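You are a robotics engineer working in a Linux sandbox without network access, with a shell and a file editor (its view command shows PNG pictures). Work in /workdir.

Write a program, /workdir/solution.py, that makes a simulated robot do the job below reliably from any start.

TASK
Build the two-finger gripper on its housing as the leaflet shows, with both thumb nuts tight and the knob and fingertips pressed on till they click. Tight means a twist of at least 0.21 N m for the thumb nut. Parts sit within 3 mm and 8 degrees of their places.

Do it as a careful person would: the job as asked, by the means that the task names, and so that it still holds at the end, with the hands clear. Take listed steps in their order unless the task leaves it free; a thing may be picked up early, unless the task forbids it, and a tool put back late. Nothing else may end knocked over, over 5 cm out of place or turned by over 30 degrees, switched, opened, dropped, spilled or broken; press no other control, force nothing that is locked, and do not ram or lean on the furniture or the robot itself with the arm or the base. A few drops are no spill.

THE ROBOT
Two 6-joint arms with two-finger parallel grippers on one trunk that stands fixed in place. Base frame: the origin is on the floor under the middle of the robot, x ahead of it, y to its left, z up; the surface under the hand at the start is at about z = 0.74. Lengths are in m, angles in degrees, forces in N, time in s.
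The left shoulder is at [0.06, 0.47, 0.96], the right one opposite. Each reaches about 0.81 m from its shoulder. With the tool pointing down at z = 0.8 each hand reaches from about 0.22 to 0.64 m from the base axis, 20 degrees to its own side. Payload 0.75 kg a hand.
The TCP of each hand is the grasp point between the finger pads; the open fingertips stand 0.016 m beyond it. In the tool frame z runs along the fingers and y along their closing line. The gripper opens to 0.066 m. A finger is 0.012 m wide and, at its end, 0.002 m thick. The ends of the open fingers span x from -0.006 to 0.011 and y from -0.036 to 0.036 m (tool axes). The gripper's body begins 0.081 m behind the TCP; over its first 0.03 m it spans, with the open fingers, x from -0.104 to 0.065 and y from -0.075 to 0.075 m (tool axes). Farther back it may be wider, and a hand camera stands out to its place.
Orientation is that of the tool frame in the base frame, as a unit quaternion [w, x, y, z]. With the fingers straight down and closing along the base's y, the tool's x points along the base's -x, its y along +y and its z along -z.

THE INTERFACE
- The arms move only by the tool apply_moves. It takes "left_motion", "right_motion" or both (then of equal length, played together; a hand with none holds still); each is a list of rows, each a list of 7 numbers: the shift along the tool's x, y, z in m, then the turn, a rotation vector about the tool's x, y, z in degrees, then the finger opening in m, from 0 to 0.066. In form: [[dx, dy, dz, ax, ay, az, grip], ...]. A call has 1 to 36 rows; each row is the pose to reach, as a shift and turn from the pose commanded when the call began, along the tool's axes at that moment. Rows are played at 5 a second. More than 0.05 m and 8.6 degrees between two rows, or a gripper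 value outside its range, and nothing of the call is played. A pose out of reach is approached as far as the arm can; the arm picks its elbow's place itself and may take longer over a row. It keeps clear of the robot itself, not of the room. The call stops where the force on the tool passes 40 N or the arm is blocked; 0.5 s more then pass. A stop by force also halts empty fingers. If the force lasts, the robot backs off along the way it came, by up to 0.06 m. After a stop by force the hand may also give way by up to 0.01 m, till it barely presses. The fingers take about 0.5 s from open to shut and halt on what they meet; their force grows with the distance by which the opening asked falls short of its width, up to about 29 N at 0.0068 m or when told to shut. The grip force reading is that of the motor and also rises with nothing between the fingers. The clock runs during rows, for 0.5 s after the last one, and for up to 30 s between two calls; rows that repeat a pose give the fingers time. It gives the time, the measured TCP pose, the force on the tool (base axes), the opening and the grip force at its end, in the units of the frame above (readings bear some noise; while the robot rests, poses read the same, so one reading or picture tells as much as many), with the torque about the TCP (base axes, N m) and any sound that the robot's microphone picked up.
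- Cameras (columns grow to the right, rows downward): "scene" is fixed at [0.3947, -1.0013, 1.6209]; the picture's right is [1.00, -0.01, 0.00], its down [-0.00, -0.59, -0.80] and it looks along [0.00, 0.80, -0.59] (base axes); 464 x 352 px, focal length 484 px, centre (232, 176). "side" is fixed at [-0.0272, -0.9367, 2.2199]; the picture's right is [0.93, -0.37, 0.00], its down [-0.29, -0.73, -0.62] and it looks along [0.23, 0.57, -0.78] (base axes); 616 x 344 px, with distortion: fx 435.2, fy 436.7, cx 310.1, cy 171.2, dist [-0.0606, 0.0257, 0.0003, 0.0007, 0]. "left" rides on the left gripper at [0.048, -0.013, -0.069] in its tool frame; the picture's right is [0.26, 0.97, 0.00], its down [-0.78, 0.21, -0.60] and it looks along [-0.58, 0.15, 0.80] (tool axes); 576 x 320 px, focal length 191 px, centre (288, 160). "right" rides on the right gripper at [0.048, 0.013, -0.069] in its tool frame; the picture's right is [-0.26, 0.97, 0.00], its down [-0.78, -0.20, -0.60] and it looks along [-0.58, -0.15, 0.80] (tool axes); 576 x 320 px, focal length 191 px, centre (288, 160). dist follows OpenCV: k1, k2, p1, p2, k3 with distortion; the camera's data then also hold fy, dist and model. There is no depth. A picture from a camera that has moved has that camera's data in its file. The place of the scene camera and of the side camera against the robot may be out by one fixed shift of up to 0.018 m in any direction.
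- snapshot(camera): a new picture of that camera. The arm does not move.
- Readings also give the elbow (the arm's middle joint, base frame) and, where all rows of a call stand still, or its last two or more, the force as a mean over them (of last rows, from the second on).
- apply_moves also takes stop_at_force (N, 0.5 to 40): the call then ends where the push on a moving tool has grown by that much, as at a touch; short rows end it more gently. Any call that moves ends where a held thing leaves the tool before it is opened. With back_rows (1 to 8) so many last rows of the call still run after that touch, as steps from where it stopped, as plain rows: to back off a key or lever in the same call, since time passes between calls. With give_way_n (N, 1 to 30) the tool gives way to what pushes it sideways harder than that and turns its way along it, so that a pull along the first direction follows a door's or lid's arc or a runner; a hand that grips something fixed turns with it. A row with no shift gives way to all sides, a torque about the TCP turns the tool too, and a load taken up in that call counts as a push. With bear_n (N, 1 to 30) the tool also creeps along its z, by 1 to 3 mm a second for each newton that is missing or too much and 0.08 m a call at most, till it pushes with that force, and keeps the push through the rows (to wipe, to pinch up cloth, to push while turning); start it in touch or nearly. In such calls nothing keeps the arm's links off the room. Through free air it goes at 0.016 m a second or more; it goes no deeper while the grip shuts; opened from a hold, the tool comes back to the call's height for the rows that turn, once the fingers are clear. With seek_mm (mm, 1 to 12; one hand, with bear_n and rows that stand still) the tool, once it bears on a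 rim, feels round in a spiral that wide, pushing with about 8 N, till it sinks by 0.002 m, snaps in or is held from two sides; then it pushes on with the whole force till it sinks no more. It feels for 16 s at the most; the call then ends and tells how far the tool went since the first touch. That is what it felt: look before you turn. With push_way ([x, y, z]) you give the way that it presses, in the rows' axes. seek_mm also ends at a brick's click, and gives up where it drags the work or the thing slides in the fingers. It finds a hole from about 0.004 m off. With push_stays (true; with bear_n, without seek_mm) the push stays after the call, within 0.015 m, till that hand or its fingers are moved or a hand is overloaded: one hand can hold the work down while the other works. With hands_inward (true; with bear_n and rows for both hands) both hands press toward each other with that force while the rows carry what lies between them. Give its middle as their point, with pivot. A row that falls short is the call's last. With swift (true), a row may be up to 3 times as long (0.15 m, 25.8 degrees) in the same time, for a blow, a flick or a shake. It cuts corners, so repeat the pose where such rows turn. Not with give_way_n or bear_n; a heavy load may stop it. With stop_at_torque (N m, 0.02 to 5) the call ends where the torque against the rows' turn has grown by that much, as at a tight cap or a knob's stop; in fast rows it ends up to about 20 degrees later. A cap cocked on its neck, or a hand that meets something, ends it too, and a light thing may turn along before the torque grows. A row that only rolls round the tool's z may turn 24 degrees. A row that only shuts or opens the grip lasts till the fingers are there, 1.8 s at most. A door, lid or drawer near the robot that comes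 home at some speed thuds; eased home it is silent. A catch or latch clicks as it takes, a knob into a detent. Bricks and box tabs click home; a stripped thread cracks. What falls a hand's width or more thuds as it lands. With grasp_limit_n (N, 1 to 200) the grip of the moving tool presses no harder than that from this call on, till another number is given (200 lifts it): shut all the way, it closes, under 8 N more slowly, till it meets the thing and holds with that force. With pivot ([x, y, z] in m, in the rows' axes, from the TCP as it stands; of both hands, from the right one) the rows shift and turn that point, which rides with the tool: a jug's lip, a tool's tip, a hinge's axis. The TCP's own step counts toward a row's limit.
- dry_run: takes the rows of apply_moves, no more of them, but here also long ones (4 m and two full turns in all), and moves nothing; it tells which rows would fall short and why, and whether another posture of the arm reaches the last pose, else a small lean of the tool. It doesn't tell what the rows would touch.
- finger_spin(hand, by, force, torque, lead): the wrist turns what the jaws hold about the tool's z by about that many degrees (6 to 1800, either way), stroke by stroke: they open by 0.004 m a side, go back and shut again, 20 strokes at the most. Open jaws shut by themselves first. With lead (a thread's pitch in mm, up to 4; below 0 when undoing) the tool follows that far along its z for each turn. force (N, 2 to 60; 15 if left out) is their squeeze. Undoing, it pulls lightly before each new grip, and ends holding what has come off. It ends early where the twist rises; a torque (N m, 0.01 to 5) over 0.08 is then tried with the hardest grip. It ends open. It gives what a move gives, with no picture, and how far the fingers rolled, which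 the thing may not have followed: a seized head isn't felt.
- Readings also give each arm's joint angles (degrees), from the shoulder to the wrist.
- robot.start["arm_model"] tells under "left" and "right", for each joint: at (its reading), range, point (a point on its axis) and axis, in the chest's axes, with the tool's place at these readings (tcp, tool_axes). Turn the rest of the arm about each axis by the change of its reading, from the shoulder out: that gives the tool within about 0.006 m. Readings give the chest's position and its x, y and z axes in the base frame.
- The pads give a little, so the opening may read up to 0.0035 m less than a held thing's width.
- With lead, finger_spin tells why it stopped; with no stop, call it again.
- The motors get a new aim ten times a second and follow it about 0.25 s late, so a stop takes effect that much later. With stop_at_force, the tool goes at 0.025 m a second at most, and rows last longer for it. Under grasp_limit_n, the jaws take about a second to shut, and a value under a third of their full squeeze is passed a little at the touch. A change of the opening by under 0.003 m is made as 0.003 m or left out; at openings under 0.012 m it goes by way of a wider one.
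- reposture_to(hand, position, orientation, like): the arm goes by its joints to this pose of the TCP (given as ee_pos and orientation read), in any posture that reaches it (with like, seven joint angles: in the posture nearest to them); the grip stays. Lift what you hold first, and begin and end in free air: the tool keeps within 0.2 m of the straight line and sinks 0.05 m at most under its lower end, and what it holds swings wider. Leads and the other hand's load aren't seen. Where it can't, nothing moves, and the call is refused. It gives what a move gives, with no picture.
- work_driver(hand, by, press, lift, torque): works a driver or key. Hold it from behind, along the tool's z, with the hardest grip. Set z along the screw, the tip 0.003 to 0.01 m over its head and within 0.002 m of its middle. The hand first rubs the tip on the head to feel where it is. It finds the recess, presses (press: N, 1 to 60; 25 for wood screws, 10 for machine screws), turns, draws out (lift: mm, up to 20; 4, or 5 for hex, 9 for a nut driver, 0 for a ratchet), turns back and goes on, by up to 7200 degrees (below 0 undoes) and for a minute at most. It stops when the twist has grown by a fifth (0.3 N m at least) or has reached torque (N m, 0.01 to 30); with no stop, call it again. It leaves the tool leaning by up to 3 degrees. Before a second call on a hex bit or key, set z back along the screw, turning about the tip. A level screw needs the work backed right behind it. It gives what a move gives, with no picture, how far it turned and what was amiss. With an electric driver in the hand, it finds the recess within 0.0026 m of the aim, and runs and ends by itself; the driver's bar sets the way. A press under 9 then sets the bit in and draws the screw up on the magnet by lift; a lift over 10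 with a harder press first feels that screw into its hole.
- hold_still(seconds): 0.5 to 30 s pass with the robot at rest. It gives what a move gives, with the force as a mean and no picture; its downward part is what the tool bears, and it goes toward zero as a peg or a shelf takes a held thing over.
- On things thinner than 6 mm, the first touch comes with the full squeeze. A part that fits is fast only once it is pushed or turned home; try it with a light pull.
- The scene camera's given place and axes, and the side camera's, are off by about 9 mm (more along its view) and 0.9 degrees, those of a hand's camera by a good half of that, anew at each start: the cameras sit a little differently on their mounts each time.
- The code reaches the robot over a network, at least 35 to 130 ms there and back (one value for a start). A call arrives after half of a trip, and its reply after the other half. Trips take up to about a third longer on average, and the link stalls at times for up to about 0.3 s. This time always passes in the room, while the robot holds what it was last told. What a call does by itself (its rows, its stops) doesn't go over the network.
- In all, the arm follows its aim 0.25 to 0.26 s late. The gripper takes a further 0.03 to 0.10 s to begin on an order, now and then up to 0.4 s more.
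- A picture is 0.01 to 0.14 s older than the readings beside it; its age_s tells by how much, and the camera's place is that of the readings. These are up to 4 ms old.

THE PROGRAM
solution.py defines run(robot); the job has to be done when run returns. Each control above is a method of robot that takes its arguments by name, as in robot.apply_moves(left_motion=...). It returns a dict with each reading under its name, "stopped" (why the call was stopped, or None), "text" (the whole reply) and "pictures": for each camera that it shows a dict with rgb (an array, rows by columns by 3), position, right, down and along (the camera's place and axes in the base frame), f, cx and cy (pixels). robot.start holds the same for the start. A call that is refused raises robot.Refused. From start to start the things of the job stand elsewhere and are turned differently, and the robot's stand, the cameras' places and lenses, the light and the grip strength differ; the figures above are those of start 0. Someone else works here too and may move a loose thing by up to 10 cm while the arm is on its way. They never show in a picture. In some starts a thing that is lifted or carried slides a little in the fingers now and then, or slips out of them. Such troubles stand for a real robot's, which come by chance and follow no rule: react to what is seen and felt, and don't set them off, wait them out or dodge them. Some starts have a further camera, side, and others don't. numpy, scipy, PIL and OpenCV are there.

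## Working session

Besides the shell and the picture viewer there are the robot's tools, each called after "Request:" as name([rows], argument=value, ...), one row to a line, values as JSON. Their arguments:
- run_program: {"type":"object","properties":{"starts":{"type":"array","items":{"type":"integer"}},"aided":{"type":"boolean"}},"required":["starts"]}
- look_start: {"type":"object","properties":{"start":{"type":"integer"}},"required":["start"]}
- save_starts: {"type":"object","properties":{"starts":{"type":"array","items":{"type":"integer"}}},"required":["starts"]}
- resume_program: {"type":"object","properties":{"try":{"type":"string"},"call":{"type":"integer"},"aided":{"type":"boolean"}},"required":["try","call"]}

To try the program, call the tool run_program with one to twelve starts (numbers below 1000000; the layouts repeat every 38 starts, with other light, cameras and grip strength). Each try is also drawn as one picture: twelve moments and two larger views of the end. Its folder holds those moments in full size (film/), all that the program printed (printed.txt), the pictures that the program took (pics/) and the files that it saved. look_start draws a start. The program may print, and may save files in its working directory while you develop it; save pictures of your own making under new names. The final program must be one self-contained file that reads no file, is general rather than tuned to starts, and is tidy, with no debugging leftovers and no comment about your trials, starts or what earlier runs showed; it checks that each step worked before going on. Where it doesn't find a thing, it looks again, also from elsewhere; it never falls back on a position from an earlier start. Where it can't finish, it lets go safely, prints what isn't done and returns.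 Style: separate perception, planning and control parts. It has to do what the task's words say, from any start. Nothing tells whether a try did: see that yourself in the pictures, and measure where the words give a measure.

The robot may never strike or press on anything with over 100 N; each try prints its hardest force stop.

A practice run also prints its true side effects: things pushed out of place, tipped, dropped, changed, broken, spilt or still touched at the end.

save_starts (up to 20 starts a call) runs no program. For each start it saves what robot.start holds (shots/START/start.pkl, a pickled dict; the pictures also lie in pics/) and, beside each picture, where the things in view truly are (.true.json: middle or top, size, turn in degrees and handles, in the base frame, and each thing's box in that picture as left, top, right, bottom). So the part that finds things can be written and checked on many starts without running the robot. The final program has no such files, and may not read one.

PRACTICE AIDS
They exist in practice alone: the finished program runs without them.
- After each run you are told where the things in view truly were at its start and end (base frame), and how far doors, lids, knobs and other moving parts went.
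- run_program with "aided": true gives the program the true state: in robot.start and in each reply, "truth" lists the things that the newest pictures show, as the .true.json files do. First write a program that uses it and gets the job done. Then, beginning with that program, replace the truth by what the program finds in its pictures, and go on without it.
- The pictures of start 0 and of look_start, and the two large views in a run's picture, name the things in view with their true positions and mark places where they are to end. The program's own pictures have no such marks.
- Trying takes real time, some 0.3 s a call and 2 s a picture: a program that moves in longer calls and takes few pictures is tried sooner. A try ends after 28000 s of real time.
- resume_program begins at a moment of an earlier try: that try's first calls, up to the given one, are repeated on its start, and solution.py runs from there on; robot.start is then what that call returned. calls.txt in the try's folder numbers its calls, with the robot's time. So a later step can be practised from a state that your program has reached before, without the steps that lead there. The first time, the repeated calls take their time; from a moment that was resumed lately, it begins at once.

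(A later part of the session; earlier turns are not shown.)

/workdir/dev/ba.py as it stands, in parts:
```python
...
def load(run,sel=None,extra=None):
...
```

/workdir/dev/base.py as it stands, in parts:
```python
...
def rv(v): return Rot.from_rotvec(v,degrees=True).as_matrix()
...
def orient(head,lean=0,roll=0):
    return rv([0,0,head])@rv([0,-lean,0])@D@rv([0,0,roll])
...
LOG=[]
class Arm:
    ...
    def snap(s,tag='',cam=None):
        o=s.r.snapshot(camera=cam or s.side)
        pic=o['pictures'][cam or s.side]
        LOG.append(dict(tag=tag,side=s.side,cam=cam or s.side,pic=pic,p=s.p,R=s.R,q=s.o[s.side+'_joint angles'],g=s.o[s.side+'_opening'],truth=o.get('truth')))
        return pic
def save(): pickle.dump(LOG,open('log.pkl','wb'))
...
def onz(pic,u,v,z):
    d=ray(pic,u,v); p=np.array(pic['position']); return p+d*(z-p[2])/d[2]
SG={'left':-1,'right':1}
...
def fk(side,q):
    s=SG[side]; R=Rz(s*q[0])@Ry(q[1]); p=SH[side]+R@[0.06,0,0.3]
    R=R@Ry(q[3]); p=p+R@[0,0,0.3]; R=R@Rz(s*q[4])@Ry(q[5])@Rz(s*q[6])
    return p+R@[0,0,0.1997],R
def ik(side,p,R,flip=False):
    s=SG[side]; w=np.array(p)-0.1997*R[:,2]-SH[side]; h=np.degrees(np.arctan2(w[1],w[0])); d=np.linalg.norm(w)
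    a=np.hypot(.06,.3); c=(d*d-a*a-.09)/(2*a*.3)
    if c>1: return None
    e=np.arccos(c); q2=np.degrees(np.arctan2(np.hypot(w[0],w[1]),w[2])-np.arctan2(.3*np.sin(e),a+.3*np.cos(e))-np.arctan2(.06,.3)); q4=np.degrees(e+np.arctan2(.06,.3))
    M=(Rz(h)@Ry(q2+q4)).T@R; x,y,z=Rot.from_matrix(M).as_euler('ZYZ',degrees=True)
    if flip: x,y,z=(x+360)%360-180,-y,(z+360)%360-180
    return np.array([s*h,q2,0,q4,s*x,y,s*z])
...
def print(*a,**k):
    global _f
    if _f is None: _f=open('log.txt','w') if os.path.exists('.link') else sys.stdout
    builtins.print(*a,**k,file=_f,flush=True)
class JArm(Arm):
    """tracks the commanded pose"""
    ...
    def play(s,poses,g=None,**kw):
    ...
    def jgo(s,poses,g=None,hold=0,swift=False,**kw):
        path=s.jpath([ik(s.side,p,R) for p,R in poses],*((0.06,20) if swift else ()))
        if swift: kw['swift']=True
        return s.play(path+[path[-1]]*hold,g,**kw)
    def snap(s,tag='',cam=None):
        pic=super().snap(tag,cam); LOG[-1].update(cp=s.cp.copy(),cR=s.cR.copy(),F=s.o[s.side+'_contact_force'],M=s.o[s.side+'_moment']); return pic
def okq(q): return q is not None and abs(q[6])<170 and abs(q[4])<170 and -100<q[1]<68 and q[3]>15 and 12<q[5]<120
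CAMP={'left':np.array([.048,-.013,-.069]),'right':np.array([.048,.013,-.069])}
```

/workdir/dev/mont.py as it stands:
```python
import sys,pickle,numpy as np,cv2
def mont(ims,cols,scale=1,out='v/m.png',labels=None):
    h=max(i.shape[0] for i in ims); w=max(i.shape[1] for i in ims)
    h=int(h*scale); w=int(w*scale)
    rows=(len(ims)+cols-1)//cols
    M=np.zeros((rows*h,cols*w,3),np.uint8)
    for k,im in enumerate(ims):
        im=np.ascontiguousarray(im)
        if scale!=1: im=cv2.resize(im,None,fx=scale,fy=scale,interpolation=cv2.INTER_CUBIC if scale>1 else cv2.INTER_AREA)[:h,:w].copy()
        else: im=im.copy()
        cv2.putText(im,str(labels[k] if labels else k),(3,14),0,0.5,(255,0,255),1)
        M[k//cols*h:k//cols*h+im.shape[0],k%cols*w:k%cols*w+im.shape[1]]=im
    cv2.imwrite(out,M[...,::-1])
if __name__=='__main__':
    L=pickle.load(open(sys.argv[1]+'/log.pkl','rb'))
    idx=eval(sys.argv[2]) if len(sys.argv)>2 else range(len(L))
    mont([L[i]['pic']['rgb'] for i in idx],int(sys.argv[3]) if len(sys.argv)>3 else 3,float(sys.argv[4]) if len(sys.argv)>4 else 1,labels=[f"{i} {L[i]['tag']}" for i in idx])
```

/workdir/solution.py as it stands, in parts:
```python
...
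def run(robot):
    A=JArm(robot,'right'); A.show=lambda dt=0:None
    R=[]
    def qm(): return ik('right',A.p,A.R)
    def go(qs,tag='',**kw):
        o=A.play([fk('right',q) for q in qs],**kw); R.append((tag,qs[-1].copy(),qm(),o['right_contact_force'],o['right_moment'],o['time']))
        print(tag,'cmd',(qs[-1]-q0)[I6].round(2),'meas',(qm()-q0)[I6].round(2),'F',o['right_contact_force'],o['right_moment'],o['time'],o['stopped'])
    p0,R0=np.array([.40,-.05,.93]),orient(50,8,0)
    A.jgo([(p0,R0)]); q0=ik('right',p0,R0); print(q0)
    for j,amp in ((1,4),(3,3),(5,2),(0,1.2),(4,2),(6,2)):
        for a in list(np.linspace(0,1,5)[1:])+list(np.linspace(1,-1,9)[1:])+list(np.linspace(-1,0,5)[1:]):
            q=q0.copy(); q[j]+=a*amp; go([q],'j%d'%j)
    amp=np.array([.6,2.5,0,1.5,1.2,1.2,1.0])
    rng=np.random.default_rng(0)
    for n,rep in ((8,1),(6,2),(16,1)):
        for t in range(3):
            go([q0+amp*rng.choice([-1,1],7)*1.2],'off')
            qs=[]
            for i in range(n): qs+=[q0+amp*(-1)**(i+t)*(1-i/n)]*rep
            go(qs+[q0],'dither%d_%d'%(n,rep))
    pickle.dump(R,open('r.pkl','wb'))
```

```bash
cd /workdir; cat dev/base.py > solution.py; cat >> solution.py <<'E'
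I6=[0,1,3,4,5,6]
def run(robot):
    A=JArm(robot,'right'); A.show=lambda dt=0:None
    def qm(): return ik('right',A.p,A.R)
    def rep(tag):
        o=A.o; print(tag,'cmd',((A.cp-p0)*1e3).round(1),'p',((A.p-p0)*1e3).round(1),'meas',(qm()-q0)[I6].round(2),'F',o['right_contact_force'],o['time'],o['stopped'])
    def go(qs,tag='',**kw):
        o=A.play([fk('right',q) for q in qs],**kw); rep(tag)
    p0,R0=np.array([.40,-.05,.93]),orient(50,8,0)
    A.jgo([(p0,R0)]); q0=ik('right',p0,R0); print(q0); rep('arr')
    for i in range(4): A.o=robot.hold_still(seconds=0.5); rep('hold')
    for i in range(4): go([q0],'zero')
    for i in range(3):
        time.sleep(0.5); P=robot.snapshot(camera='right')['pictures']['right']; print('cam',np.array(P['position'])*1e3,P['along'])
    amp=np.array([.5,2.2,0,1.2,.6,.8,.6])
    rng=np.random.default_rng(0)
    for n,r in ((6,1),(4,2),(12,1),(0,1)):
        for t in range(4):
            go([q0+amp*rng.choice([-1,1],7)*1.2],'off')
            qs=[]
            for i in range(n): qs+=[q0+amp*(-1)**(i+t)*(1-i/n)]*r
            go(qs+[q0],'dither%d_%d'%(n,r),swift=True)
            A.o=robot.hold_still(seconds=0.5); rep('hold')
    for d in (1,-1):
      for i in range(8):
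        A.play([(A.cp+[0,0,-0.004*d],R0)]*3); rep('z')
E
```

```text
(no output)
```

Request:
run_program(starts=[15])

```text
start 15: the program ran to its end; ended at 99 s after 76 calls; force stops 0; side effects: none; picture: runs/011_start15/film.png
truly, at the start (base frame, m): gripper housing middle [0.396, 0.038, 0.792], turned -90.0 degrees; motor middle [0.288, 0.251, 0.772], turned -118.0 degrees; driver board middle [0.36, 0.454, 0.756], turned -9.0 degrees; capacitor middle [0.199, 0.27, 0.756], turned -19.0 degrees; rack guide middle [0.333, 0.349, 0.755], turned -9.0 degrees; gripper cover middle [0.479, 0.238, 0.744], turned -98.0 degrees; pinion middle [0.395, 0.205, 0.76], turned 32.0 degrees; guide bush middle [0.494, 0.038, 0.748], turned 177.0 degrees; dowel pin middle [0.28, -0.113, 0.753], turned -48.0 degrees; toothed rack middle [0.251, -0.041, 0.76], turned 89.0 degrees; thick washer middle [0.233, 0.099, 0.766], turned -74.0 degrees; gripper finger middle [0.196, -0.106, 0.772], turned -82.0 degrees; dowel pin middle [0.315, 0.057, 0.753], turned 16.0 degrees; toothed rack middle [0.412, -0.12, 0.76], turned -154.0 degrees; thick washer middle [0.246, 0.055, 0.766], turned -74.0 degrees; gripper finger middle [0.561, -0.343, 0.772], turned 4.0 degrees
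truly, at the end (base frame, m): gripper housing middle [0.396, 0.038, 0.792], turned -90.0 degrees; motor middle [0.288, 0.251, 0.772], turned -118.0 degrees; driver board middle [0.36, 0.454, 0.756], turned -9.0 degrees; capacitor middle [0.199, 0.27, 0.756], turned -19.0 degrees; rack guide middle [0.333, 0.349, 0.755], turned -9.0 degrees; gripper cover middle [0.479, 0.238, 0.744], turned -98.0 degrees; pinion middle [0.395, 0.205, 0.76], turned 32.0 degrees; guide bush middle [0.494, 0.038, 0.748], turned 177.0 degrees; dowel pin middle [0.28, -0.113, 0.753], turned -48.0 degrees; toothed rack middle [0.251, -0.041, 0.76], turned 89.0 degrees; thick washer middle [0.233, 0.099, 0.766], turned -74.0 degrees; gripper finger middle [0.196, -0.106, 0.772], turned -82.0 degrees; dowel pin middle [0.315, 0.057, 0.753], turned 16.0 degrees; toothed rack middle [0.412, -0.12, 0.76], turned -154.0 degrees; thick washer middle [0.246, 0.055, 0.766], turned -74.0 degrees; gripper finger middle [0.561, -0.343, 0.772], turned 4.0 degrees
```

```bash
cd /workdir; cut -c1-200 runs/011_start15/log.txt | sed 's/  */ /g' | grep -v ^off
```

```text
[51.0637 33.7374 0. 65.5465 -0.155 72.7175 1.0994]
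arr cmd [-0. -0. -0.] p [-3.1 -1.7 2. ] meas [ 0.13 -0.03 -0.43 0.03 1.49 0.38] F [-5.9, -7.4, -1.2] 2.0 None
hold cmd [-0. -0. -0.] p [-2.6 -1.1 1.8] meas [ 0.11 0.04 -0.49 0.09 1.32 0.3 ] F [-5.6, -6.2, -0.7] 3.1 None
hold cmd [-0. -0. -0.] p [-2.3 -0.9 2. ] meas [ 0.1 0.11 -0.65 0.09 1.41 0.29] F [-5.6, -6.8, -0.9] 4.3 None
hold cmd [-0. -0. -0.] p [-2.1 -0.7 2.1] meas [ 0.12 0.09 -0.63 0.03 1.3 0.32] F [-4.4, -6.3, -0.4] 5.4 None
hold cmd [-0. -0. -0.] p [-1.9 -0.8 2.4] meas [ 0.09 0.09 -0.69 0.04 1.36 0.29] F [-4.6, -4.9, -1.1] 6.6 None
zero cmd [-0. -0. -0.] p [-1.7 -0.7 2.5] meas [ 0.1 0.05 -0.63 -0.02 1.24 0.31] F [-3.8, -6.9, -0.3] 7.4 None
zero cmd [-0. -0. -0.] p [-1.6 -0.6 2.5] meas [ 0.1 0.09 -0.7 -0.03 1.27 0.47] F [-4.4, -4.6, -0.2] 8.3 None
zero cmd [-0. -0. -0.] p [-1.5 -0.5 2.5] meas [ 0.1 0.12 -0.75 -0.03 1.3 0.47] F [-4.2, -5.0, -0.1] 9.1 None
zero cmd [-0. -0. -0.] p [-1.4 -0.5 2.6] meas [ 0.09 0.13 -0.79 -0.03 1.33 0.46] F [-3.7, -3.5, -0.3] 10.0 None
cam [351.3 -84.6 995.2] [ 0.5524 0.4157 -0.7225]
cam [351.4 -84.6 995.1] [ 0.5525 0.4158 -0.7223]
cam [351.5 -84.5 995.1] [ 0.5527 0.4158 -0.7222]
dither6_1 cmd [-0. -0. -0.] p [ -2.1 -1.1 -11.7] meas [ 0.16 1.42 -0.37 -0.17 0.84 0.05] F [5.6, 7.2, 0.5] 14.8 None
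hold cmd [-0. -0. -0.] p [ -2. -1.1 -11.6] meas [ 0.15 1.44 -0.41 -0.17 0.86 0.04] F [4.8, 7.0, 0.5] 15.9 None
dither6_1 cmd [-0. -0. -0.] p [-1.1 -2.6 -1.8] meas [-0.09 0.36 -0.37 0.01 1.19 0.02] F [-1.2, -1.6, -1.8] 18.9 None
hold cmd [-0. -0. -0.] p [-1. -2.5 -1.7] meas [-0.13 0.35 -0.37 0.12 1.15 -0.05] F [-1.1, -1.9, -0.2] 20.0 None
dither6_1 cmd [-0. -0. -0.] p [ -2.2 -1.6 -11.3] meas [ 0.05 1.23 -0.1 0.06 0.66 -0.21] F [-2.0, -2.3, -3.1] 23.0 None
hold cmd [-0. -0. -0.] p [ -2.2 -1.6 -10.3] meas [ 0.03 1.27 -0.37 0.11 1. -0.25] F [-3.4, -4.1, -3.0] 24.1 None
dither6_1 cmd [-0. -0. -0.] p [ -1.5 -1.7 -10. ] meas [ 0.01 1.38 -0.62 0. 1.19 -0.09] F [-3.1, -4.3, -3.0] 27.0 None
hold cmd [-0. -0. -0.] p [-1.4 -1.5 -9.5] meas [-0. 1.29 -0.55 0.06 1.06 -0.12] F [-2.8, -3.0, -2.2] 28.2 None
dither4_2 cmd [-0. -0. -0.] p [-0.1 -2.1 -4.8] meas [-0.1 0.74 -0.46 -0.08 0.95 -0.24] F [-3.2, -4.5, -2.0] 31.5 None
hold cmd [-0. -0. -0.] p [ 0. -1.9 -4.6] meas [-0.12 0.67 -0.36 -0.02 0.77 -0.26] F [-2.2, -3.8, -2.0] 32.6 None
dither4_2 cmd [-0. -0. -0.] p [-2.9 -2.8 -7.3] meas [-0. 0.71 0.03 0.15 1. 0.07] F [-2.3, -3.3, -1.2] 35.9 None
hold cmd [-0. -0. -0.] p [-2.8 -2.6 -7. ] meas [0.02 0.67 0.05 0.1 0.91 0.11] F [-2.2, -3.7, -1.9] 37.1 None
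dither4_2 cmd [-0. -0. -0.] p [ 0.5 1.6 -6.4] meas [ 0.1 1.35 -1.2 -0.1 0.82 -0.03] F [4.9, 6.5, 1.6] 40.4 None
hold cmd [-0. -0. -0.] p [ 0.4 1.4 -6.6] meas [ 0.1 1.31 -1.09 -0.1 0.75 -0.03] F [4.7, 5.0, 1.6] 41.5 None
dither4_2 cmd [-0. -0. -0.] p [-3.2 -1.9 -9.1] meas [0.09 0.9 0.05 0.15 0.79 0.05] F [-3.7, -5.4, -3.0] 44.8 None
hold cmd [-0. -0. -0.] p [-3.1 -1.7 -8.7] meas [0.11 0.86 0.06 0.09 0.73 0.09] F [-3.5, -5.2, -2.2] 46.0 None
dither12_1 cmd [-0. -0. -0.] p [ 0.3 -1.2 -6.2] meas [-0.09 1.1 -0.82 -0.04 1.06 -0.08] F [0.8, 0.7, 0.1] 50.0 None
hold cmd [-0. -0. -0.] p [ 0.2 -1.2 -6.1] meas [-0.08 1.08 -0.81 -0.04 1.06 -0.07] F [1.6, 1.7, -0.2] 51.2 None
dither12_1 cmd [-0. -0. -0.] p [-1.3 0.9 -7.5] meas [ 0.21 1.21 -0.76 -0.12 0.78 0.09] F [0.4, 0.7, -1.3] 55.3 None
hold cmd [-0. -0. -0.] p [-1.3 0.8 -7.4] meas [ 0.2 1.19 -0.74 -0.12 0.78 0.08] F [-0.2, 1.7, -1.0] 56.4 None
dither12_1 cmd [-0. -0. -0.] p [-0.9 -0.3 -3.1] meas [ 0.13 0.52 -0.37 -0.22 0.61 0.13] F [4.4, 6.1, 2.8] 60.5 None
hold cmd [-0. -0. -0.] p [-1. -0.4 -3.4] meas [ 0.13 0.5 -0.28 -0.22 0.54 0.14] F [3.4, 5.5, 1.1] 61.7 None
dither12_1 cmd [-0. -0. -0.] p [-0.7 -2.2 -8.9] meas [-0.07 1.28 -0.66 -0.04 1.22 -0.17] F [3.5, 3.8, -0.4] 65.8 None
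hold cmd [-0. -0. -0.] p [-0.8 -2.2 -8.8] meas [-0.09 1.14 -0.43 0.01 0.98 -0.19] F [3.3, 3.3, -0.3] 66.9 None
dither0_1 cmd [-0. -0. -0.] p [ -2.6 0.3 -15.7] meas [ 0.22 1.9 -0.43 0.04 0.59 -0.15] F [6.9, 8.0, -1.0] 68.8 None
hold cmd [-0. -0. -0.] p [ -2.7 0.1 -15.1] meas [ 0.24 1.74 -0.27 -0.02 0.47 -0.01] F [6.3, 7.9, 0.2] 70.0 None
dither0_1 cmd [-0. -0. -0.] p [-4.2 -0.4 2.9] meas [ 0.32 -0.46 0.2 -0.01 0.67 -0.08] F [-6.0, -7.6, -1.9] 71.7 None
hold cmd [-0. -0. -0.] p [-3.7 -0.3 2.3] meas [ 0.33 -0.31 0.05 -0.13 0.72 0.21] F [-5.7, -7.2, -2.0] 72.8 None
dither0_1 cmd [-0. -0. -0.] p [ -2.2 -4. -19.2] meas [-0.16 1.98 0.04 0.2 0.85 0.1 ] F [0.6, 0.8, -4.0] 74.7 None
hold cmd [-0. -0. -0.] p [ -2.4 -3.2 -17.8] meas [-0.01 1.91 -0.09 -0.02 0.9 0.26] F [2.5, 2.0, -0.5] 75.9 None
dither0_1 cmd [-0. -0. -0.] p [-3.6 -1.6 2.1] meas [ 0.27 -0.09 -0.35 -0.21 1.46 -0.2 ] F [-5.8, -6.9, -0.8] 77.6 None
hold cmd [-0. -0. -0.] p [-2.7 -1.4 1.6] meas [ 0.12 0.02 -0.42 0.02 1.32 -0.29] F [-5.9, -7.6, -0.4] 78.7 None
z cmd [-0. -0. -4.] p [-0.9 0.6 0.8] meas [ 0.15 0.1 -0.35 -0.09 0.45 -0.14] F [-1.7, -0.6, 2.2] 80.0 None
z cmd [-0. -0. -8.] p [-0.2 1.5 -1.4] meas [ 0.15 0.25 -0.15 -0.09 -0.15 -0.13] F [1.0, 1.7, 3.7] 81.2 None
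z cmd [ -0. -0. -12.] p [-0.3 1.1 -5.8] meas [ 0.15 0.45 0.33 -0.15 -0.69 -0.12] F [2.2, 2.9, 3.1] 82.5 None
z cmd [ -0. -0. -16.] p [ -0.3 0.7 -10.5] meas [ 0.1 0.65 0.88 -0.09 -1.34 -0.18] F [0.0, -0.6, 1.8] 83.7 None
z cmd [ -0. -0. -20.] p [ -0.6 0.5 -14.2] meas [ 0.13 0.66 1.6 -0.15 -2.16 -0.12] F [0.7, 2.1, 2.8] 85.0 None
z cmd [ -0. -0. -24.] p [ -0.4 0.5 -17.6] meas [ 0.12 0.85 1.94 -0.15 -2.69 -0.14] F [2.8, 2.5, 3.0] 86.2 None
z cmd [ -0. -0. -28.] p [ -0.1 0.6 -21.5] meas [ 0.08 0.98 2.48 -0.09 -3.52 -0.19] F [1.4, 2.2, 2.9] 87.5 None
z cmd [ -0. -0. -32.] p [ 0.3 1.1 -25.6] meas [ 0.08 1.33 2.68 -0.1 -4.06 -0.08] F [0.8, 1.7, 1.7] 88.7 None
z cmd [ -0. -0. -28.] p [ -0.6 0.2 -26.2] meas [ 0.1 1.46 2.52 -0.11 -3.51 -0.01] F [-3.2, -2.9, -0.6] 90.0 None
z cmd [ -0. -0. -24.] p [ -1.5 -0.9 -26.5] meas [ 0.08 1.43 2.6 -0.05 -3.21 -0.05] F [-3.8, -3.4, -1.2] 91.2 None
z cmd [ -0. -0. -20.] p [ -1.9 -1.7 -24.6] meas [ 0.08 1.44 2.17 -0.1 -2.38 -0.14] F [-4.0, -5.6, -2.1] 92.5 None
z cmd [ -0. -0. -16.] p [ -2.1 -1.9 -22.5] meas [ 0.06 1.35 1.91 -0.05 -1.93 -0.07] F [-5.1, -5.6, -2.5] 93.7 None
z cmd [ -0. -0. -12.] p [ -1.8 -1.8 -19.7] meas [ 0.07 1.39 1.28 -0.11 -1.19 -0.05] F [-3.0, -3.3, -2.4] 95.0 None
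z cmd [-0. -0. -8.] p [ -1.9 -1.9 -16.7] meas [ 0.07 1.41 0.64 -0.11 -0.31 -0.05] F [-3.0, -5.4, -3.6] 96.2 None
z cmd [-0. -0. -4.] p [ -1.9 -2. -14.8] meas [ 0.04 1.39 0.3 -0.05 0.15 -0.09] F [-3.5, -4.2, -3.2] 97.5 None
z cmd [-0. -0. -0.] p [ -2.3 -2.4 -12.7] meas [ 0.07 1.29 0.06 -0.11 0.65 -0.06] F [-2.7, -4.0, -3.5] 98.7 None
```

```bash
cd /workdir; cat dev/base.py > solution.py; cat >> solution.py <<'E'
I6=[0,1,3,4,5,6]
CAMR={'left':np.array([[.26,.97,0],[-.78,.21,-.6],[-.58,.15,.8]]).T,'right':np.array([[-.26,.97,0],[-.78,-.2,-.6],[-.58,-.15,.8]]).T}
def look(side,target,dist,elev,az):
    """camera at dist from target, seen from azimuth az, picture level"""
    d=-np.array([np.cos(np.radians(elev))*np.cos(np.radians(az)),np.cos(np.radians(elev))*np.sin(np.radians(az)),np.sin(np.radians(elev))])
    best=None
    ray=np.array([-.3,-CAMP[side][1]*-5,.95]); ray/=np.linalg.norm(ray)
    for roll in range(0,360,10):
        R=Rot.align_vectors([d],[ray])[0].as_matrix(); R=rv(d*roll)@R
        p=np.array(target)-d*dist-R@CAMP[side]; q=ik(side,p,R)
        if okq(q):
            c=abs(q[6])+abs(q[4])+100*R[2,2]*-1
            if best is None or c<best[0]: best=(c,p,R)
    return best and best[1:]
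def run(robot):
    L=JArm(robot,'left'); Rr=JArm(robot,'right')
    L.jgo([(np.array([.33,.50,.93]),orient(10,0,0))]); Rr.jgo([(np.array([.33,-.45,.90]),orient(0,0,0))])
    for g in (.066,.05,.035,.02,.01,0):
        for A in (L,Rr):
            A.play([(A.cp,A.cR)]*4,g); A.snap('g%.0f'%(g*1e3))
    save()
    if abs(robot.start['right_ee_pos'][0])>0 and os.getcwd().endswith('15'):
        # stiffness
        A=Rr; p0,R0=np.array([.40,-.24,.80]),orient(34,5,0)
        A.jgo([(p0,R0)],0.0,hold=2); A.snap('free')
        for dz,dx,dy in ((-.04,0,0),(-.06,0,0),(-.075,0,0),(-.09,0,0),(-.105,0,0),(-.105,.01,0),(-.105,-.01,0),(-.105,0,.01),(-.105,0,-.01),(-.08,0,0),(-.05,0,0),(0,0,0)):
            p=p0+[dx,dy,dz]; o=A.play([(A.cp+(p-A.cp)*k/5,R0) for k in (1,2,3,4,5,5,5)]); A.snap('press')
            print('lag',(np.array(o['right_joint angles'])-ik('right',A.cp,A.cR))[I6])
            if o['stopped'] : break
        A.jgo([(np.array([.40,-.24,.92]),R0)],0.04)
        tgt=np.array([.42,-.02,1.0])
        L.g=0.066
        for lean,roll in ((0,0),(0,90),(0,-90),(0,160),(0,45),(0,-45)):
            A.jgo([(tgt,orient(50,lean,roll))])
            for dist,el,az in ((.26,0,110),(.17,-5,110)):
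                P=look('left',tgt+[0,0,.07 if dist>.2 else .04],dist,el,az)
                if P: L.jgo([P]); L.snap('hand %d'%roll); LOG[-1]['other']=(A.p,A.R,A.o['right_opening'])
    save()
E
```

```text
(no output)
```

Request:
run_program(starts=[15,4,7])

```text
start 15: the program crashed; ended at 36 s after 35 calls; force stops 1, the hardest at 53 N; side effects: none; picture: runs/012_start15/film.png
truly, at the start (base frame, m): gripper housing middle [0.396, 0.038, 0.792], turned -90.0 degrees; motor middle [0.288, 0.251, 0.772], turned -118.0 degrees; driver board middle [0.36, 0.454, 0.756], turned -9.0 degrees; capacitor middle [0.199, 0.27, 0.756], turned -19.0 degrees; rack guide middle [0.333, 0.349, 0.755], turned -9.0 degrees; gripper cover middle [0.479, 0.238, 0.744], turned -98.0 degrees; pinion middle [0.395, 0.205, 0.76], turned 32.0 degrees; guide bush middle [0.494, 0.038, 0.748], turned 177.0 degrees; dowel pin middle [0.28, -0.113, 0.753], turned -48.0 degrees; toothed rack middle [0.251, -0.041, 0.76], turned 89.0 degrees; thick washer middle [0.233, 0.099, 0.766], turned -74.0 degrees; gripper finger middle [0.196, -0.106, 0.772], turned -82.0 degrees; dowel pin middle [0.315, 0.057, 0.753], turned 16.0 degrees; toothed rack middle [0.412, -0.12, 0.76], turned -154.0 degrees; thick washer middle [0.246, 0.055, 0.766], turned -74.0 degrees; gripper finger middle [0.561, -0.343, 0.772], turned 4.0 degrees
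truly, at the end (base frame, m): gripper housing middle [0.396, 0.038, 0.792], turned -90.0 degrees; motor middle [0.288, 0.251, 0.772], turned -118.0 degrees; driver board middle [0.36, 0.454, 0.756], turned -9.0 degrees; capacitor middle [0.199, 0.27, 0.756], turned -19.0 degrees; rack guide middle [0.333, 0.349, 0.755], turned -9.0 degrees; gripper cover middle [0.479, 0.238, 0.744], turned -98.0 degrees; pinion middle [0.395, 0.205, 0.76], turned 32.0 degrees; guide bush middle [0.494, 0.038, 0.748], turned 177.0 degrees; dowel pin middle [0.28, -0.113, 0.753], turned -48.0 degrees; toothed rack middle [0.251, -0.041, 0.76], turned 89.0 degrees; thick washer middle [0.233, 0.099, 0.766], turned -74.0 degrees; gripper finger middle [0.196, -0.106, 0.772], turned -82.0 degrees; dowel pin middle [0.315, 0.057, 0.753], turned 16.0 degrees; toothed rack middle [0.412, -0.12, 0.76], turned -154.0 degrees; thick washer middle [0.246, 0.055, 0.766], turned -74.0 degrees; gripper finger middle [0.561, -0.343, 0.772], turned 4.0 degrees
Traceback (most recent call last):
  File "solution.py", line 138, in run
    A.jgo([(tgt,orient(50,lean,roll))])
    ~~~~~^^^^^^^^^^^^^^^^^^^^^^^^^^^^^^
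  File "solution.py", line 98, in jgo
    path=s.jpath([ik(s.side,p,R) for p,R in poses],*((0.06,20) if swift else ()))
  File "solution.py", line 93, in jpath
    T=[fk(s.side,q0+(q1-q0)*t) for t in np.linspace(0,1,21)]
                     ~~^~~
TypeError: unsupported operand type(s) for -: 'NoneType' and 'float'

start 4: the program ran to its end; ended at 24 s after 26 calls; force stops 0; side effects: none; picture: runs/012_start4/film.png
truly, at the start (base frame, m): gripper housing middle [0.38, -0.055, 0.792], turned 86.0 degrees; motor middle [0.401, 0.367, 0.772], turned -4.0 degrees; driver board middle [0.343, 0.096, 0.756], turned 62.0 degrees; capacitor middle [0.596, 0.313, 0.756], turned 61.0 degrees; rack guide middle [0.309, 0.222, 0.755], turned 57.0 degrees; gripper cover middle [0.519, 0.253, 0.744], turned -95.0 degrees; pinion middle [0.571, -0.398, 0.76], turned -103.0 degrees; guide bush middle [0.468, -0.15, 0.748], turned 36.0 degrees; dowel pin middle [0.577, 0.036, 0.753], turned -47.0 degrees; toothed rack middle [0.245, -0.166, 0.76], turned 124.0 degrees; thick washer middle [0.242, -0.017, 0.766], turned -101.0 degrees; gripper finger middle [0.295, -0.375, 0.772], turned 71.0 degrees; dowel pin middle [0.369, 0.41, 0.753], turned 25.0 degrees; toothed rack middle [0.39, -0.251, 0.76], turned 77.0 degrees; thick washer middle [0.233, -0.062, 0.766], turned -101.0 degrees; gripper finger middle [0.218, -0.347, 0.772], turned -6.0 degrees
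truly, at the end (base frame, m): gripper housing middle [0.38, -0.055, 0.792], turned 86.0 degrees; motor middle [0.401, 0.367, 0.772], turned -4.0 degrees; driver board middle [0.343, 0.096, 0.756], turned 62.0 degrees; capacitor middle [0.596, 0.313, 0.756], turned 61.0 degrees; rack guide middle [0.309, 0.222, 0.755], turned 57.0 degrees; gripper cover middle [0.519, 0.253, 0.744], turned -95.0 degrees; pinion middle [0.571, -0.398, 0.76], turned -103.0 degrees; guide bush middle [0.468, -0.15, 0.748], turned 36.0 degrees; dowel pin middle [0.577, 0.036, 0.753], turned -47.0 degrees; toothed rack middle [0.245, -0.166, 0.76], turned 124.0 degrees; thick washer middle [0.242, -0.017, 0.766], turned -101.0 degrees; gripper finger middle [0.295, -0.375, 0.772], turned 71.0 degrees; dowel pin middle [0.369, 0.41, 0.753], turned 25.0 degrees; toothed rack middle [0.39, -0.251, 0.76], turned 77.0 degrees; thick washer middle [0.233, -0.062, 0.766], turned -101.0 degrees; gripper finger middle [0.218, -0.347, 0.772], turned -6.0 degrees

start 7: the program ran to its end; ended at 25 s after 26 calls; force stops 0; side effects: none; picture: runs/012_start7/film.png
truly, at the start (base frame, m): gripper housing middle [0.499, -0.081, 0.792], turned -88.0 degrees; motor middle [0.356, -0.151, 0.772], turned -147.0 degrees; driver board middle [0.545, 0.36, 0.756], turned 18.0 degrees; capacitor middle [0.658, 0.105, 0.756], turned 99.0 degrees; rack guide middle [0.355, 0.227, 0.755], turned -96.0 degrees; gripper cover middle [0.526, 0.206, 0.744], turned -179.0 degrees; pinion middle [0.548, -0.242, 0.76], turned 91.0 degrees; guide bush middle [0.466, -0.221, 0.748], turned 33.0 degrees; dowel pin middle [0.455, 0.333, 0.753], turned 169.0 degrees; toothed rack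 middle [0.489, 0.077, 0.76], turned 112.0 degrees; thick washer middle [0.359, -0.03, 0.766], turned -88.0 degrees; gripper finger middle [0.633, -0.132, 0.772], turned 3.0 degrees; dowel pin middle [0.558, 0.075, 0.753], turned -154.0 degrees; toothed rack middle [0.438, -0.353, 0.76], turned -133.0 degrees; thick washer middle [0.361, -0.076, 0.766], turned -88.0 degrees; gripper finger middle [0.442, -0.278, 0.772], turned -179.0 degrees
truly, at the end (base frame, m): gripper housing middle [0.499, -0.081, 0.792], turned -88.0 degrees; motor middle [0.356, -0.151, 0.772], turned -147.0 degrees; driver board middle [0.545, 0.36, 0.756], turned 18.0 degrees; capacitor middle [0.658, 0.105, 0.756], turned 99.0 degrees; rack guide middle [0.355, 0.227, 0.755], turned -96.0 degrees; gripper cover middle [0.526, 0.206, 0.744], turned -179.0 degrees; pinion middle [0.548, -0.242, 0.76], turned 91.0 degrees; guide bush middle [0.466, -0.221, 0.748], turned 33.0 degrees; dowel pin middle [0.455, 0.333, 0.753], turned 169.0 degrees; toothed rack middle [0.489, 0.077, 0.76], turned 112.0 degrees; thick washer middle [0.359, -0.03, 0.766], turned -88.0 degrees; gripper finger middle [0.633, -0.132, 0.772], turned 3.0 degrees; dowel pin middle [0.558, 0.075, 0.753], turned -154.0 degrees; toothed rack middle [0.438, -0.353, 0.76], turned -133.0 degrees; thick washer middle [0.361, -0.076, 0.766], turned -88.0 degrees; gripper finger middle [0.442, -0.278, 0.772], turned -179.0 degrees
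```

```bash
cd /workdir; tail -9 runs/012_start15/log.txt | cut -c1-900 | sed 's/  */ /g'; python3 dev/mont.py runs/012_start15 "range(12)" 4 0.75
```

```text
t 25.8 dt 0.7 right [ 0.3275 -0.4475 0.9006] rv [0.2 1.1 0. ] F [3.9, -0.1, -0.1] M [-0.06, 0.19, 0.03] g 0.0 19.5 q [4.6, -7.2, 0.0, 130.5, 0.4, 57.8, 4.3] None []
t 28.4 dt 1.2 right [ 0.397 -0.2425 0.8031] rv [ 1.3 -4. 33.7] F [-3.9, -4.5, 1.8] M [-0.1, 0.16, 0.02] g 0.0 19.5 q [34.0, 23.9, 0.0, 109.9, 0.1, 42.1, 0.2] None []
t 30.6 dt 0.9 right [ 0.4012 -0.2391 0.7677] rv [ 1.5 -4.9 33.7] F [0.5, 1.0, 1.6] M [-0.08, 0.16, -0.05] g 0.0 19.3 q [34.1, 29.1, 0.0, 109.9, 0.0, 36.1, 0.2] None []
lag [ 0.0194 -0.8453 -0.5266 0.0124 1.4719 0.1095]
t 32.8 dt 1.0 right [ 0.4018 -0.2389 0.7555] rv [ 1.5 -5. 33.8] F [-5.6, -5.9, 26.0] M [-0.39, 0.56, 0.0] g 0.0 19.4 q [34.1, 30.9, 0.0, 109.9, -0.1, 34.1, 0.3] None []
lag [ 0.0194 -2.0259 -0.3868 -0.0867 2.3126 0.2084]
t 34.4 dt 0.8 right [ 0.4007 -0.2372 0.756 ] rv [ 1.5 -5.1 33.9] F [-1.0, 0.7, -0.1] M [-0.04, 0.1, 0.0] g 0.0 0.0 q [34.3, 30.8, 0.0, 110.0, 0.0, 33.9, 0.4] stopped in row 4 (right hand): the force on the tool passed its limit at 53 N (the readings are from after the stop); the commanded pose is now the measured one ['stops so far: 1, the hardest at 53 N', 'stopped in row 4 (right hand): the force on the tool passed its limit at 53 N (the readings are from after the stop); the commanded pose is now the measured one']
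lag [-0.0883 0.107 -0.109 0.1613 -0.0364 -0.2248]
t 36.1 dt 0.9 right [ 0.3976 -0.2417 0.9074] rv [ 0.8 -3.5 34. ] F [-1.7, -1.2, -3.7] M [0.1, -0.13, 0.02] g 0.04 0.2 q [34.1, 13.0, 0.0, 103.1, -0.2, 60.3, 0.2] None ['stops so far: 1, the hardest at 53 N']
```

View /workdir/v/m.png

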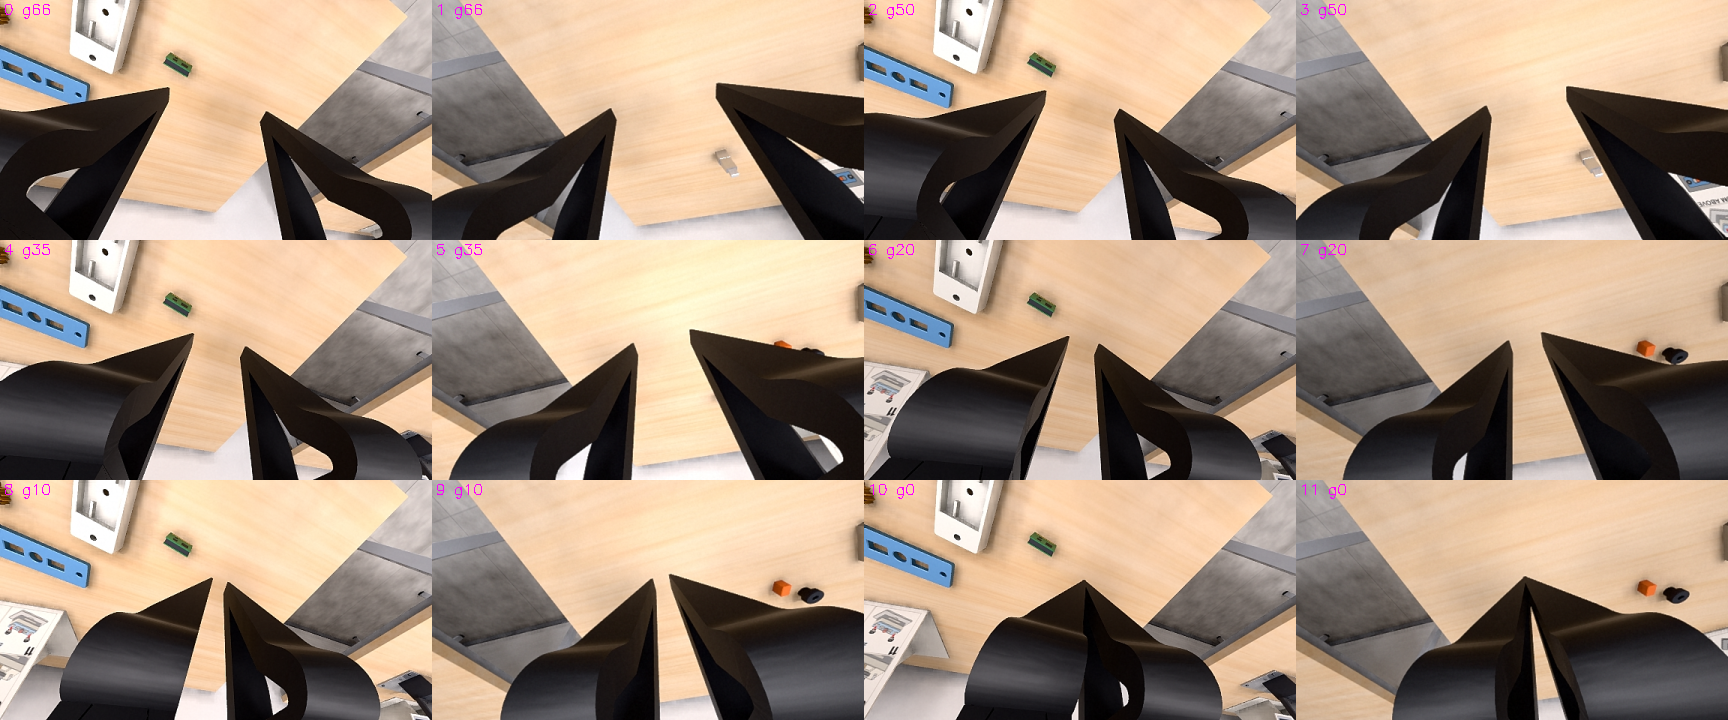

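```bash
cd /workdir; python3 - <<'E'
s=open('solution.py').read()
i=s.index('def run(robot)')
open('dev/look.py','w').write(s[s.index('I6=[0'):i])
s=s[:i]+'''def run(robot):
    L=JArm(robot,'left'); A=JArm(robot,'right')
    tgt=np.array([.40,-.06,.96]); A.g=0.04
    for lean,roll in ((0,0),(0,90),(0,-90),(0,160),(0,45),(0,-45)):
        A.jgo([(tgt,orient(50,lean,roll))])
        for dist,el,az in ((.28,8,100),(.18,5,100)):
            P=look('left',tgt+[0,0,.08 if dist>.2 else .04],dist,el,az)
            if P: L.jgo([P]); L.snap('hand %d'%roll); LOG[-1]['other']=(A.p,A.R,A.o['right_opening']); save()
'''
open('solution.py','w').write(s)
E
```

```text
(no output)
```

Request:
run_program(starts=[15])

```text
start 15: the program ran to its end; ended at 44 s after 30 calls; force stops 0; side effects: none; picture: runs/013_start15/film.png
truly, at the start (base frame, m): gripper housing middle [0.396, 0.038, 0.792], turned -90.0 degrees; motor middle [0.288, 0.251, 0.772], turned -118.0 degrees; driver board middle [0.36, 0.454, 0.756], turned -9.0 degrees; capacitor middle [0.199, 0.27, 0.756], turned -19.0 degrees; rack guide middle [0.333, 0.349, 0.755], turned -9.0 degrees; gripper cover middle [0.479, 0.238, 0.744], turned -98.0 degrees; pinion middle [0.395, 0.205, 0.76], turned 32.0 degrees; guide bush middle [0.494, 0.038, 0.748], turned 177.0 degrees; dowel pin middle [0.28, -0.113, 0.753], turned -48.0 degrees; toothed rack middle [0.251, -0.041, 0.76], turned 89.0 degrees; thick washer middle [0.233, 0.099, 0.766], turned -74.0 degrees; gripper finger middle [0.196, -0.106, 0.772], turned -82.0 degrees; dowel pin middle [0.315, 0.057, 0.753], turned 16.0 degrees; toothed rack middle [0.412, -0.12, 0.76], turned -154.0 degrees; thick washer middle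 [0.246, 0.055, 0.766], turned -74.0 degrees; gripper finger middle [0.561, -0.343, 0.772], turned 4.0 degrees
truly, at the end (base frame, m): gripper housing middle [0.396, 0.038, 0.792], turned -90.0 degrees; motor middle [0.288, 0.251, 0.772], turned -118.0 degrees; driver board middle [0.36, 0.454, 0.756], turned -9.0 degrees; capacitor middle [0.199, 0.27, 0.756], turned -19.0 degrees; rack guide middle [0.333, 0.349, 0.755], turned -9.0 degrees; gripper cover middle [0.479, 0.238, 0.744], turned -98.0 degrees; pinion middle [0.395, 0.205, 0.76], turned 32.0 degrees; guide bush middle [0.494, 0.038, 0.748], turned 177.0 degrees; dowel pin middle [0.28, -0.113, 0.753], turned -48.0 degrees; toothed rack middle [0.251, -0.041, 0.76], turned 89.0 degrees; thick washer middle [0.233, 0.099, 0.766], turned -74.0 degrees; gripper finger middle [0.196, -0.106, 0.772], turned -82.0 degrees; dowel pin middle [0.315, 0.057, 0.753], turned 16.0 degrees; toothed rack middle [0.412, -0.12, 0.76], turned -154.0 degrees; thick washer middle [0.246, 0.055, 0.766], turned -74.0 degrees; gripper finger middle [0.561, -0.343, 0.772], turned 4.0 degrees
```

```bash
cd /workdir; python3 dev/mont.py runs/013_start15 "range(len(L))" 3 1
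```

```text
(no output)
```

View /workdir/v/m.png

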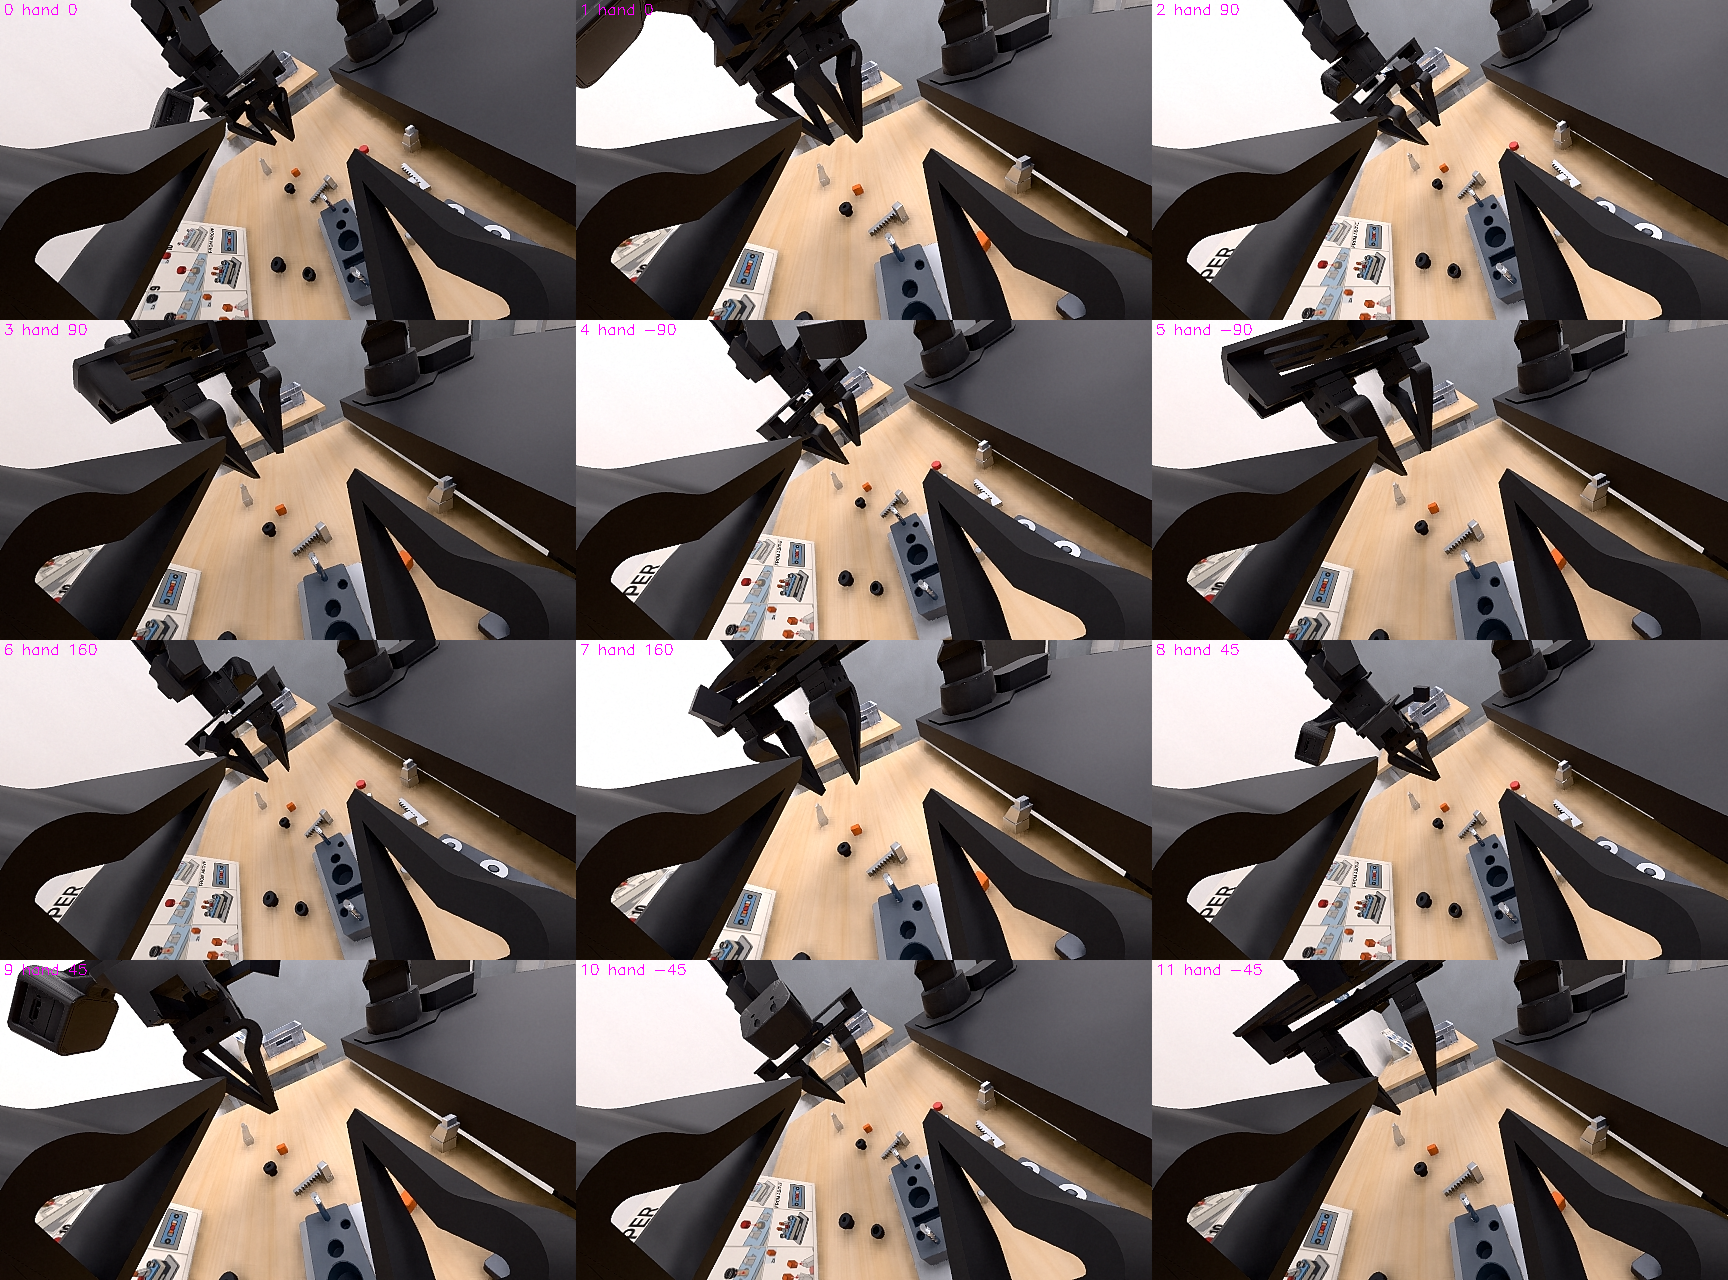

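```bash
cd /workdir; python3 - <<'E'
exec(open('dev/v0.py').read())
L=pickle.load(open('runs/013_start15/log.pkl','rb')); M=pickle.load(open('runs/012_start15/log.pkl','rb'))
def cr(l,x0,y0,w=200,h=160,S=3,g=0.45):
    im=(255*(l['pic']['rgb'][y0:y0+h,x0:x0+w]/255.)**g).astype(np.uint8); return cv2.resize(im,None,fx=S,fy=S,interpolation=cv2.INTER_CUBIC)
mont([cr(L[9],130,0),cr(L[11],130,0),cr(L[3],120,5),cr(M[1],140,120),cr(M[1],360,90),cr(M[9],220,100)],3)
E
```

```text
(no output)
```

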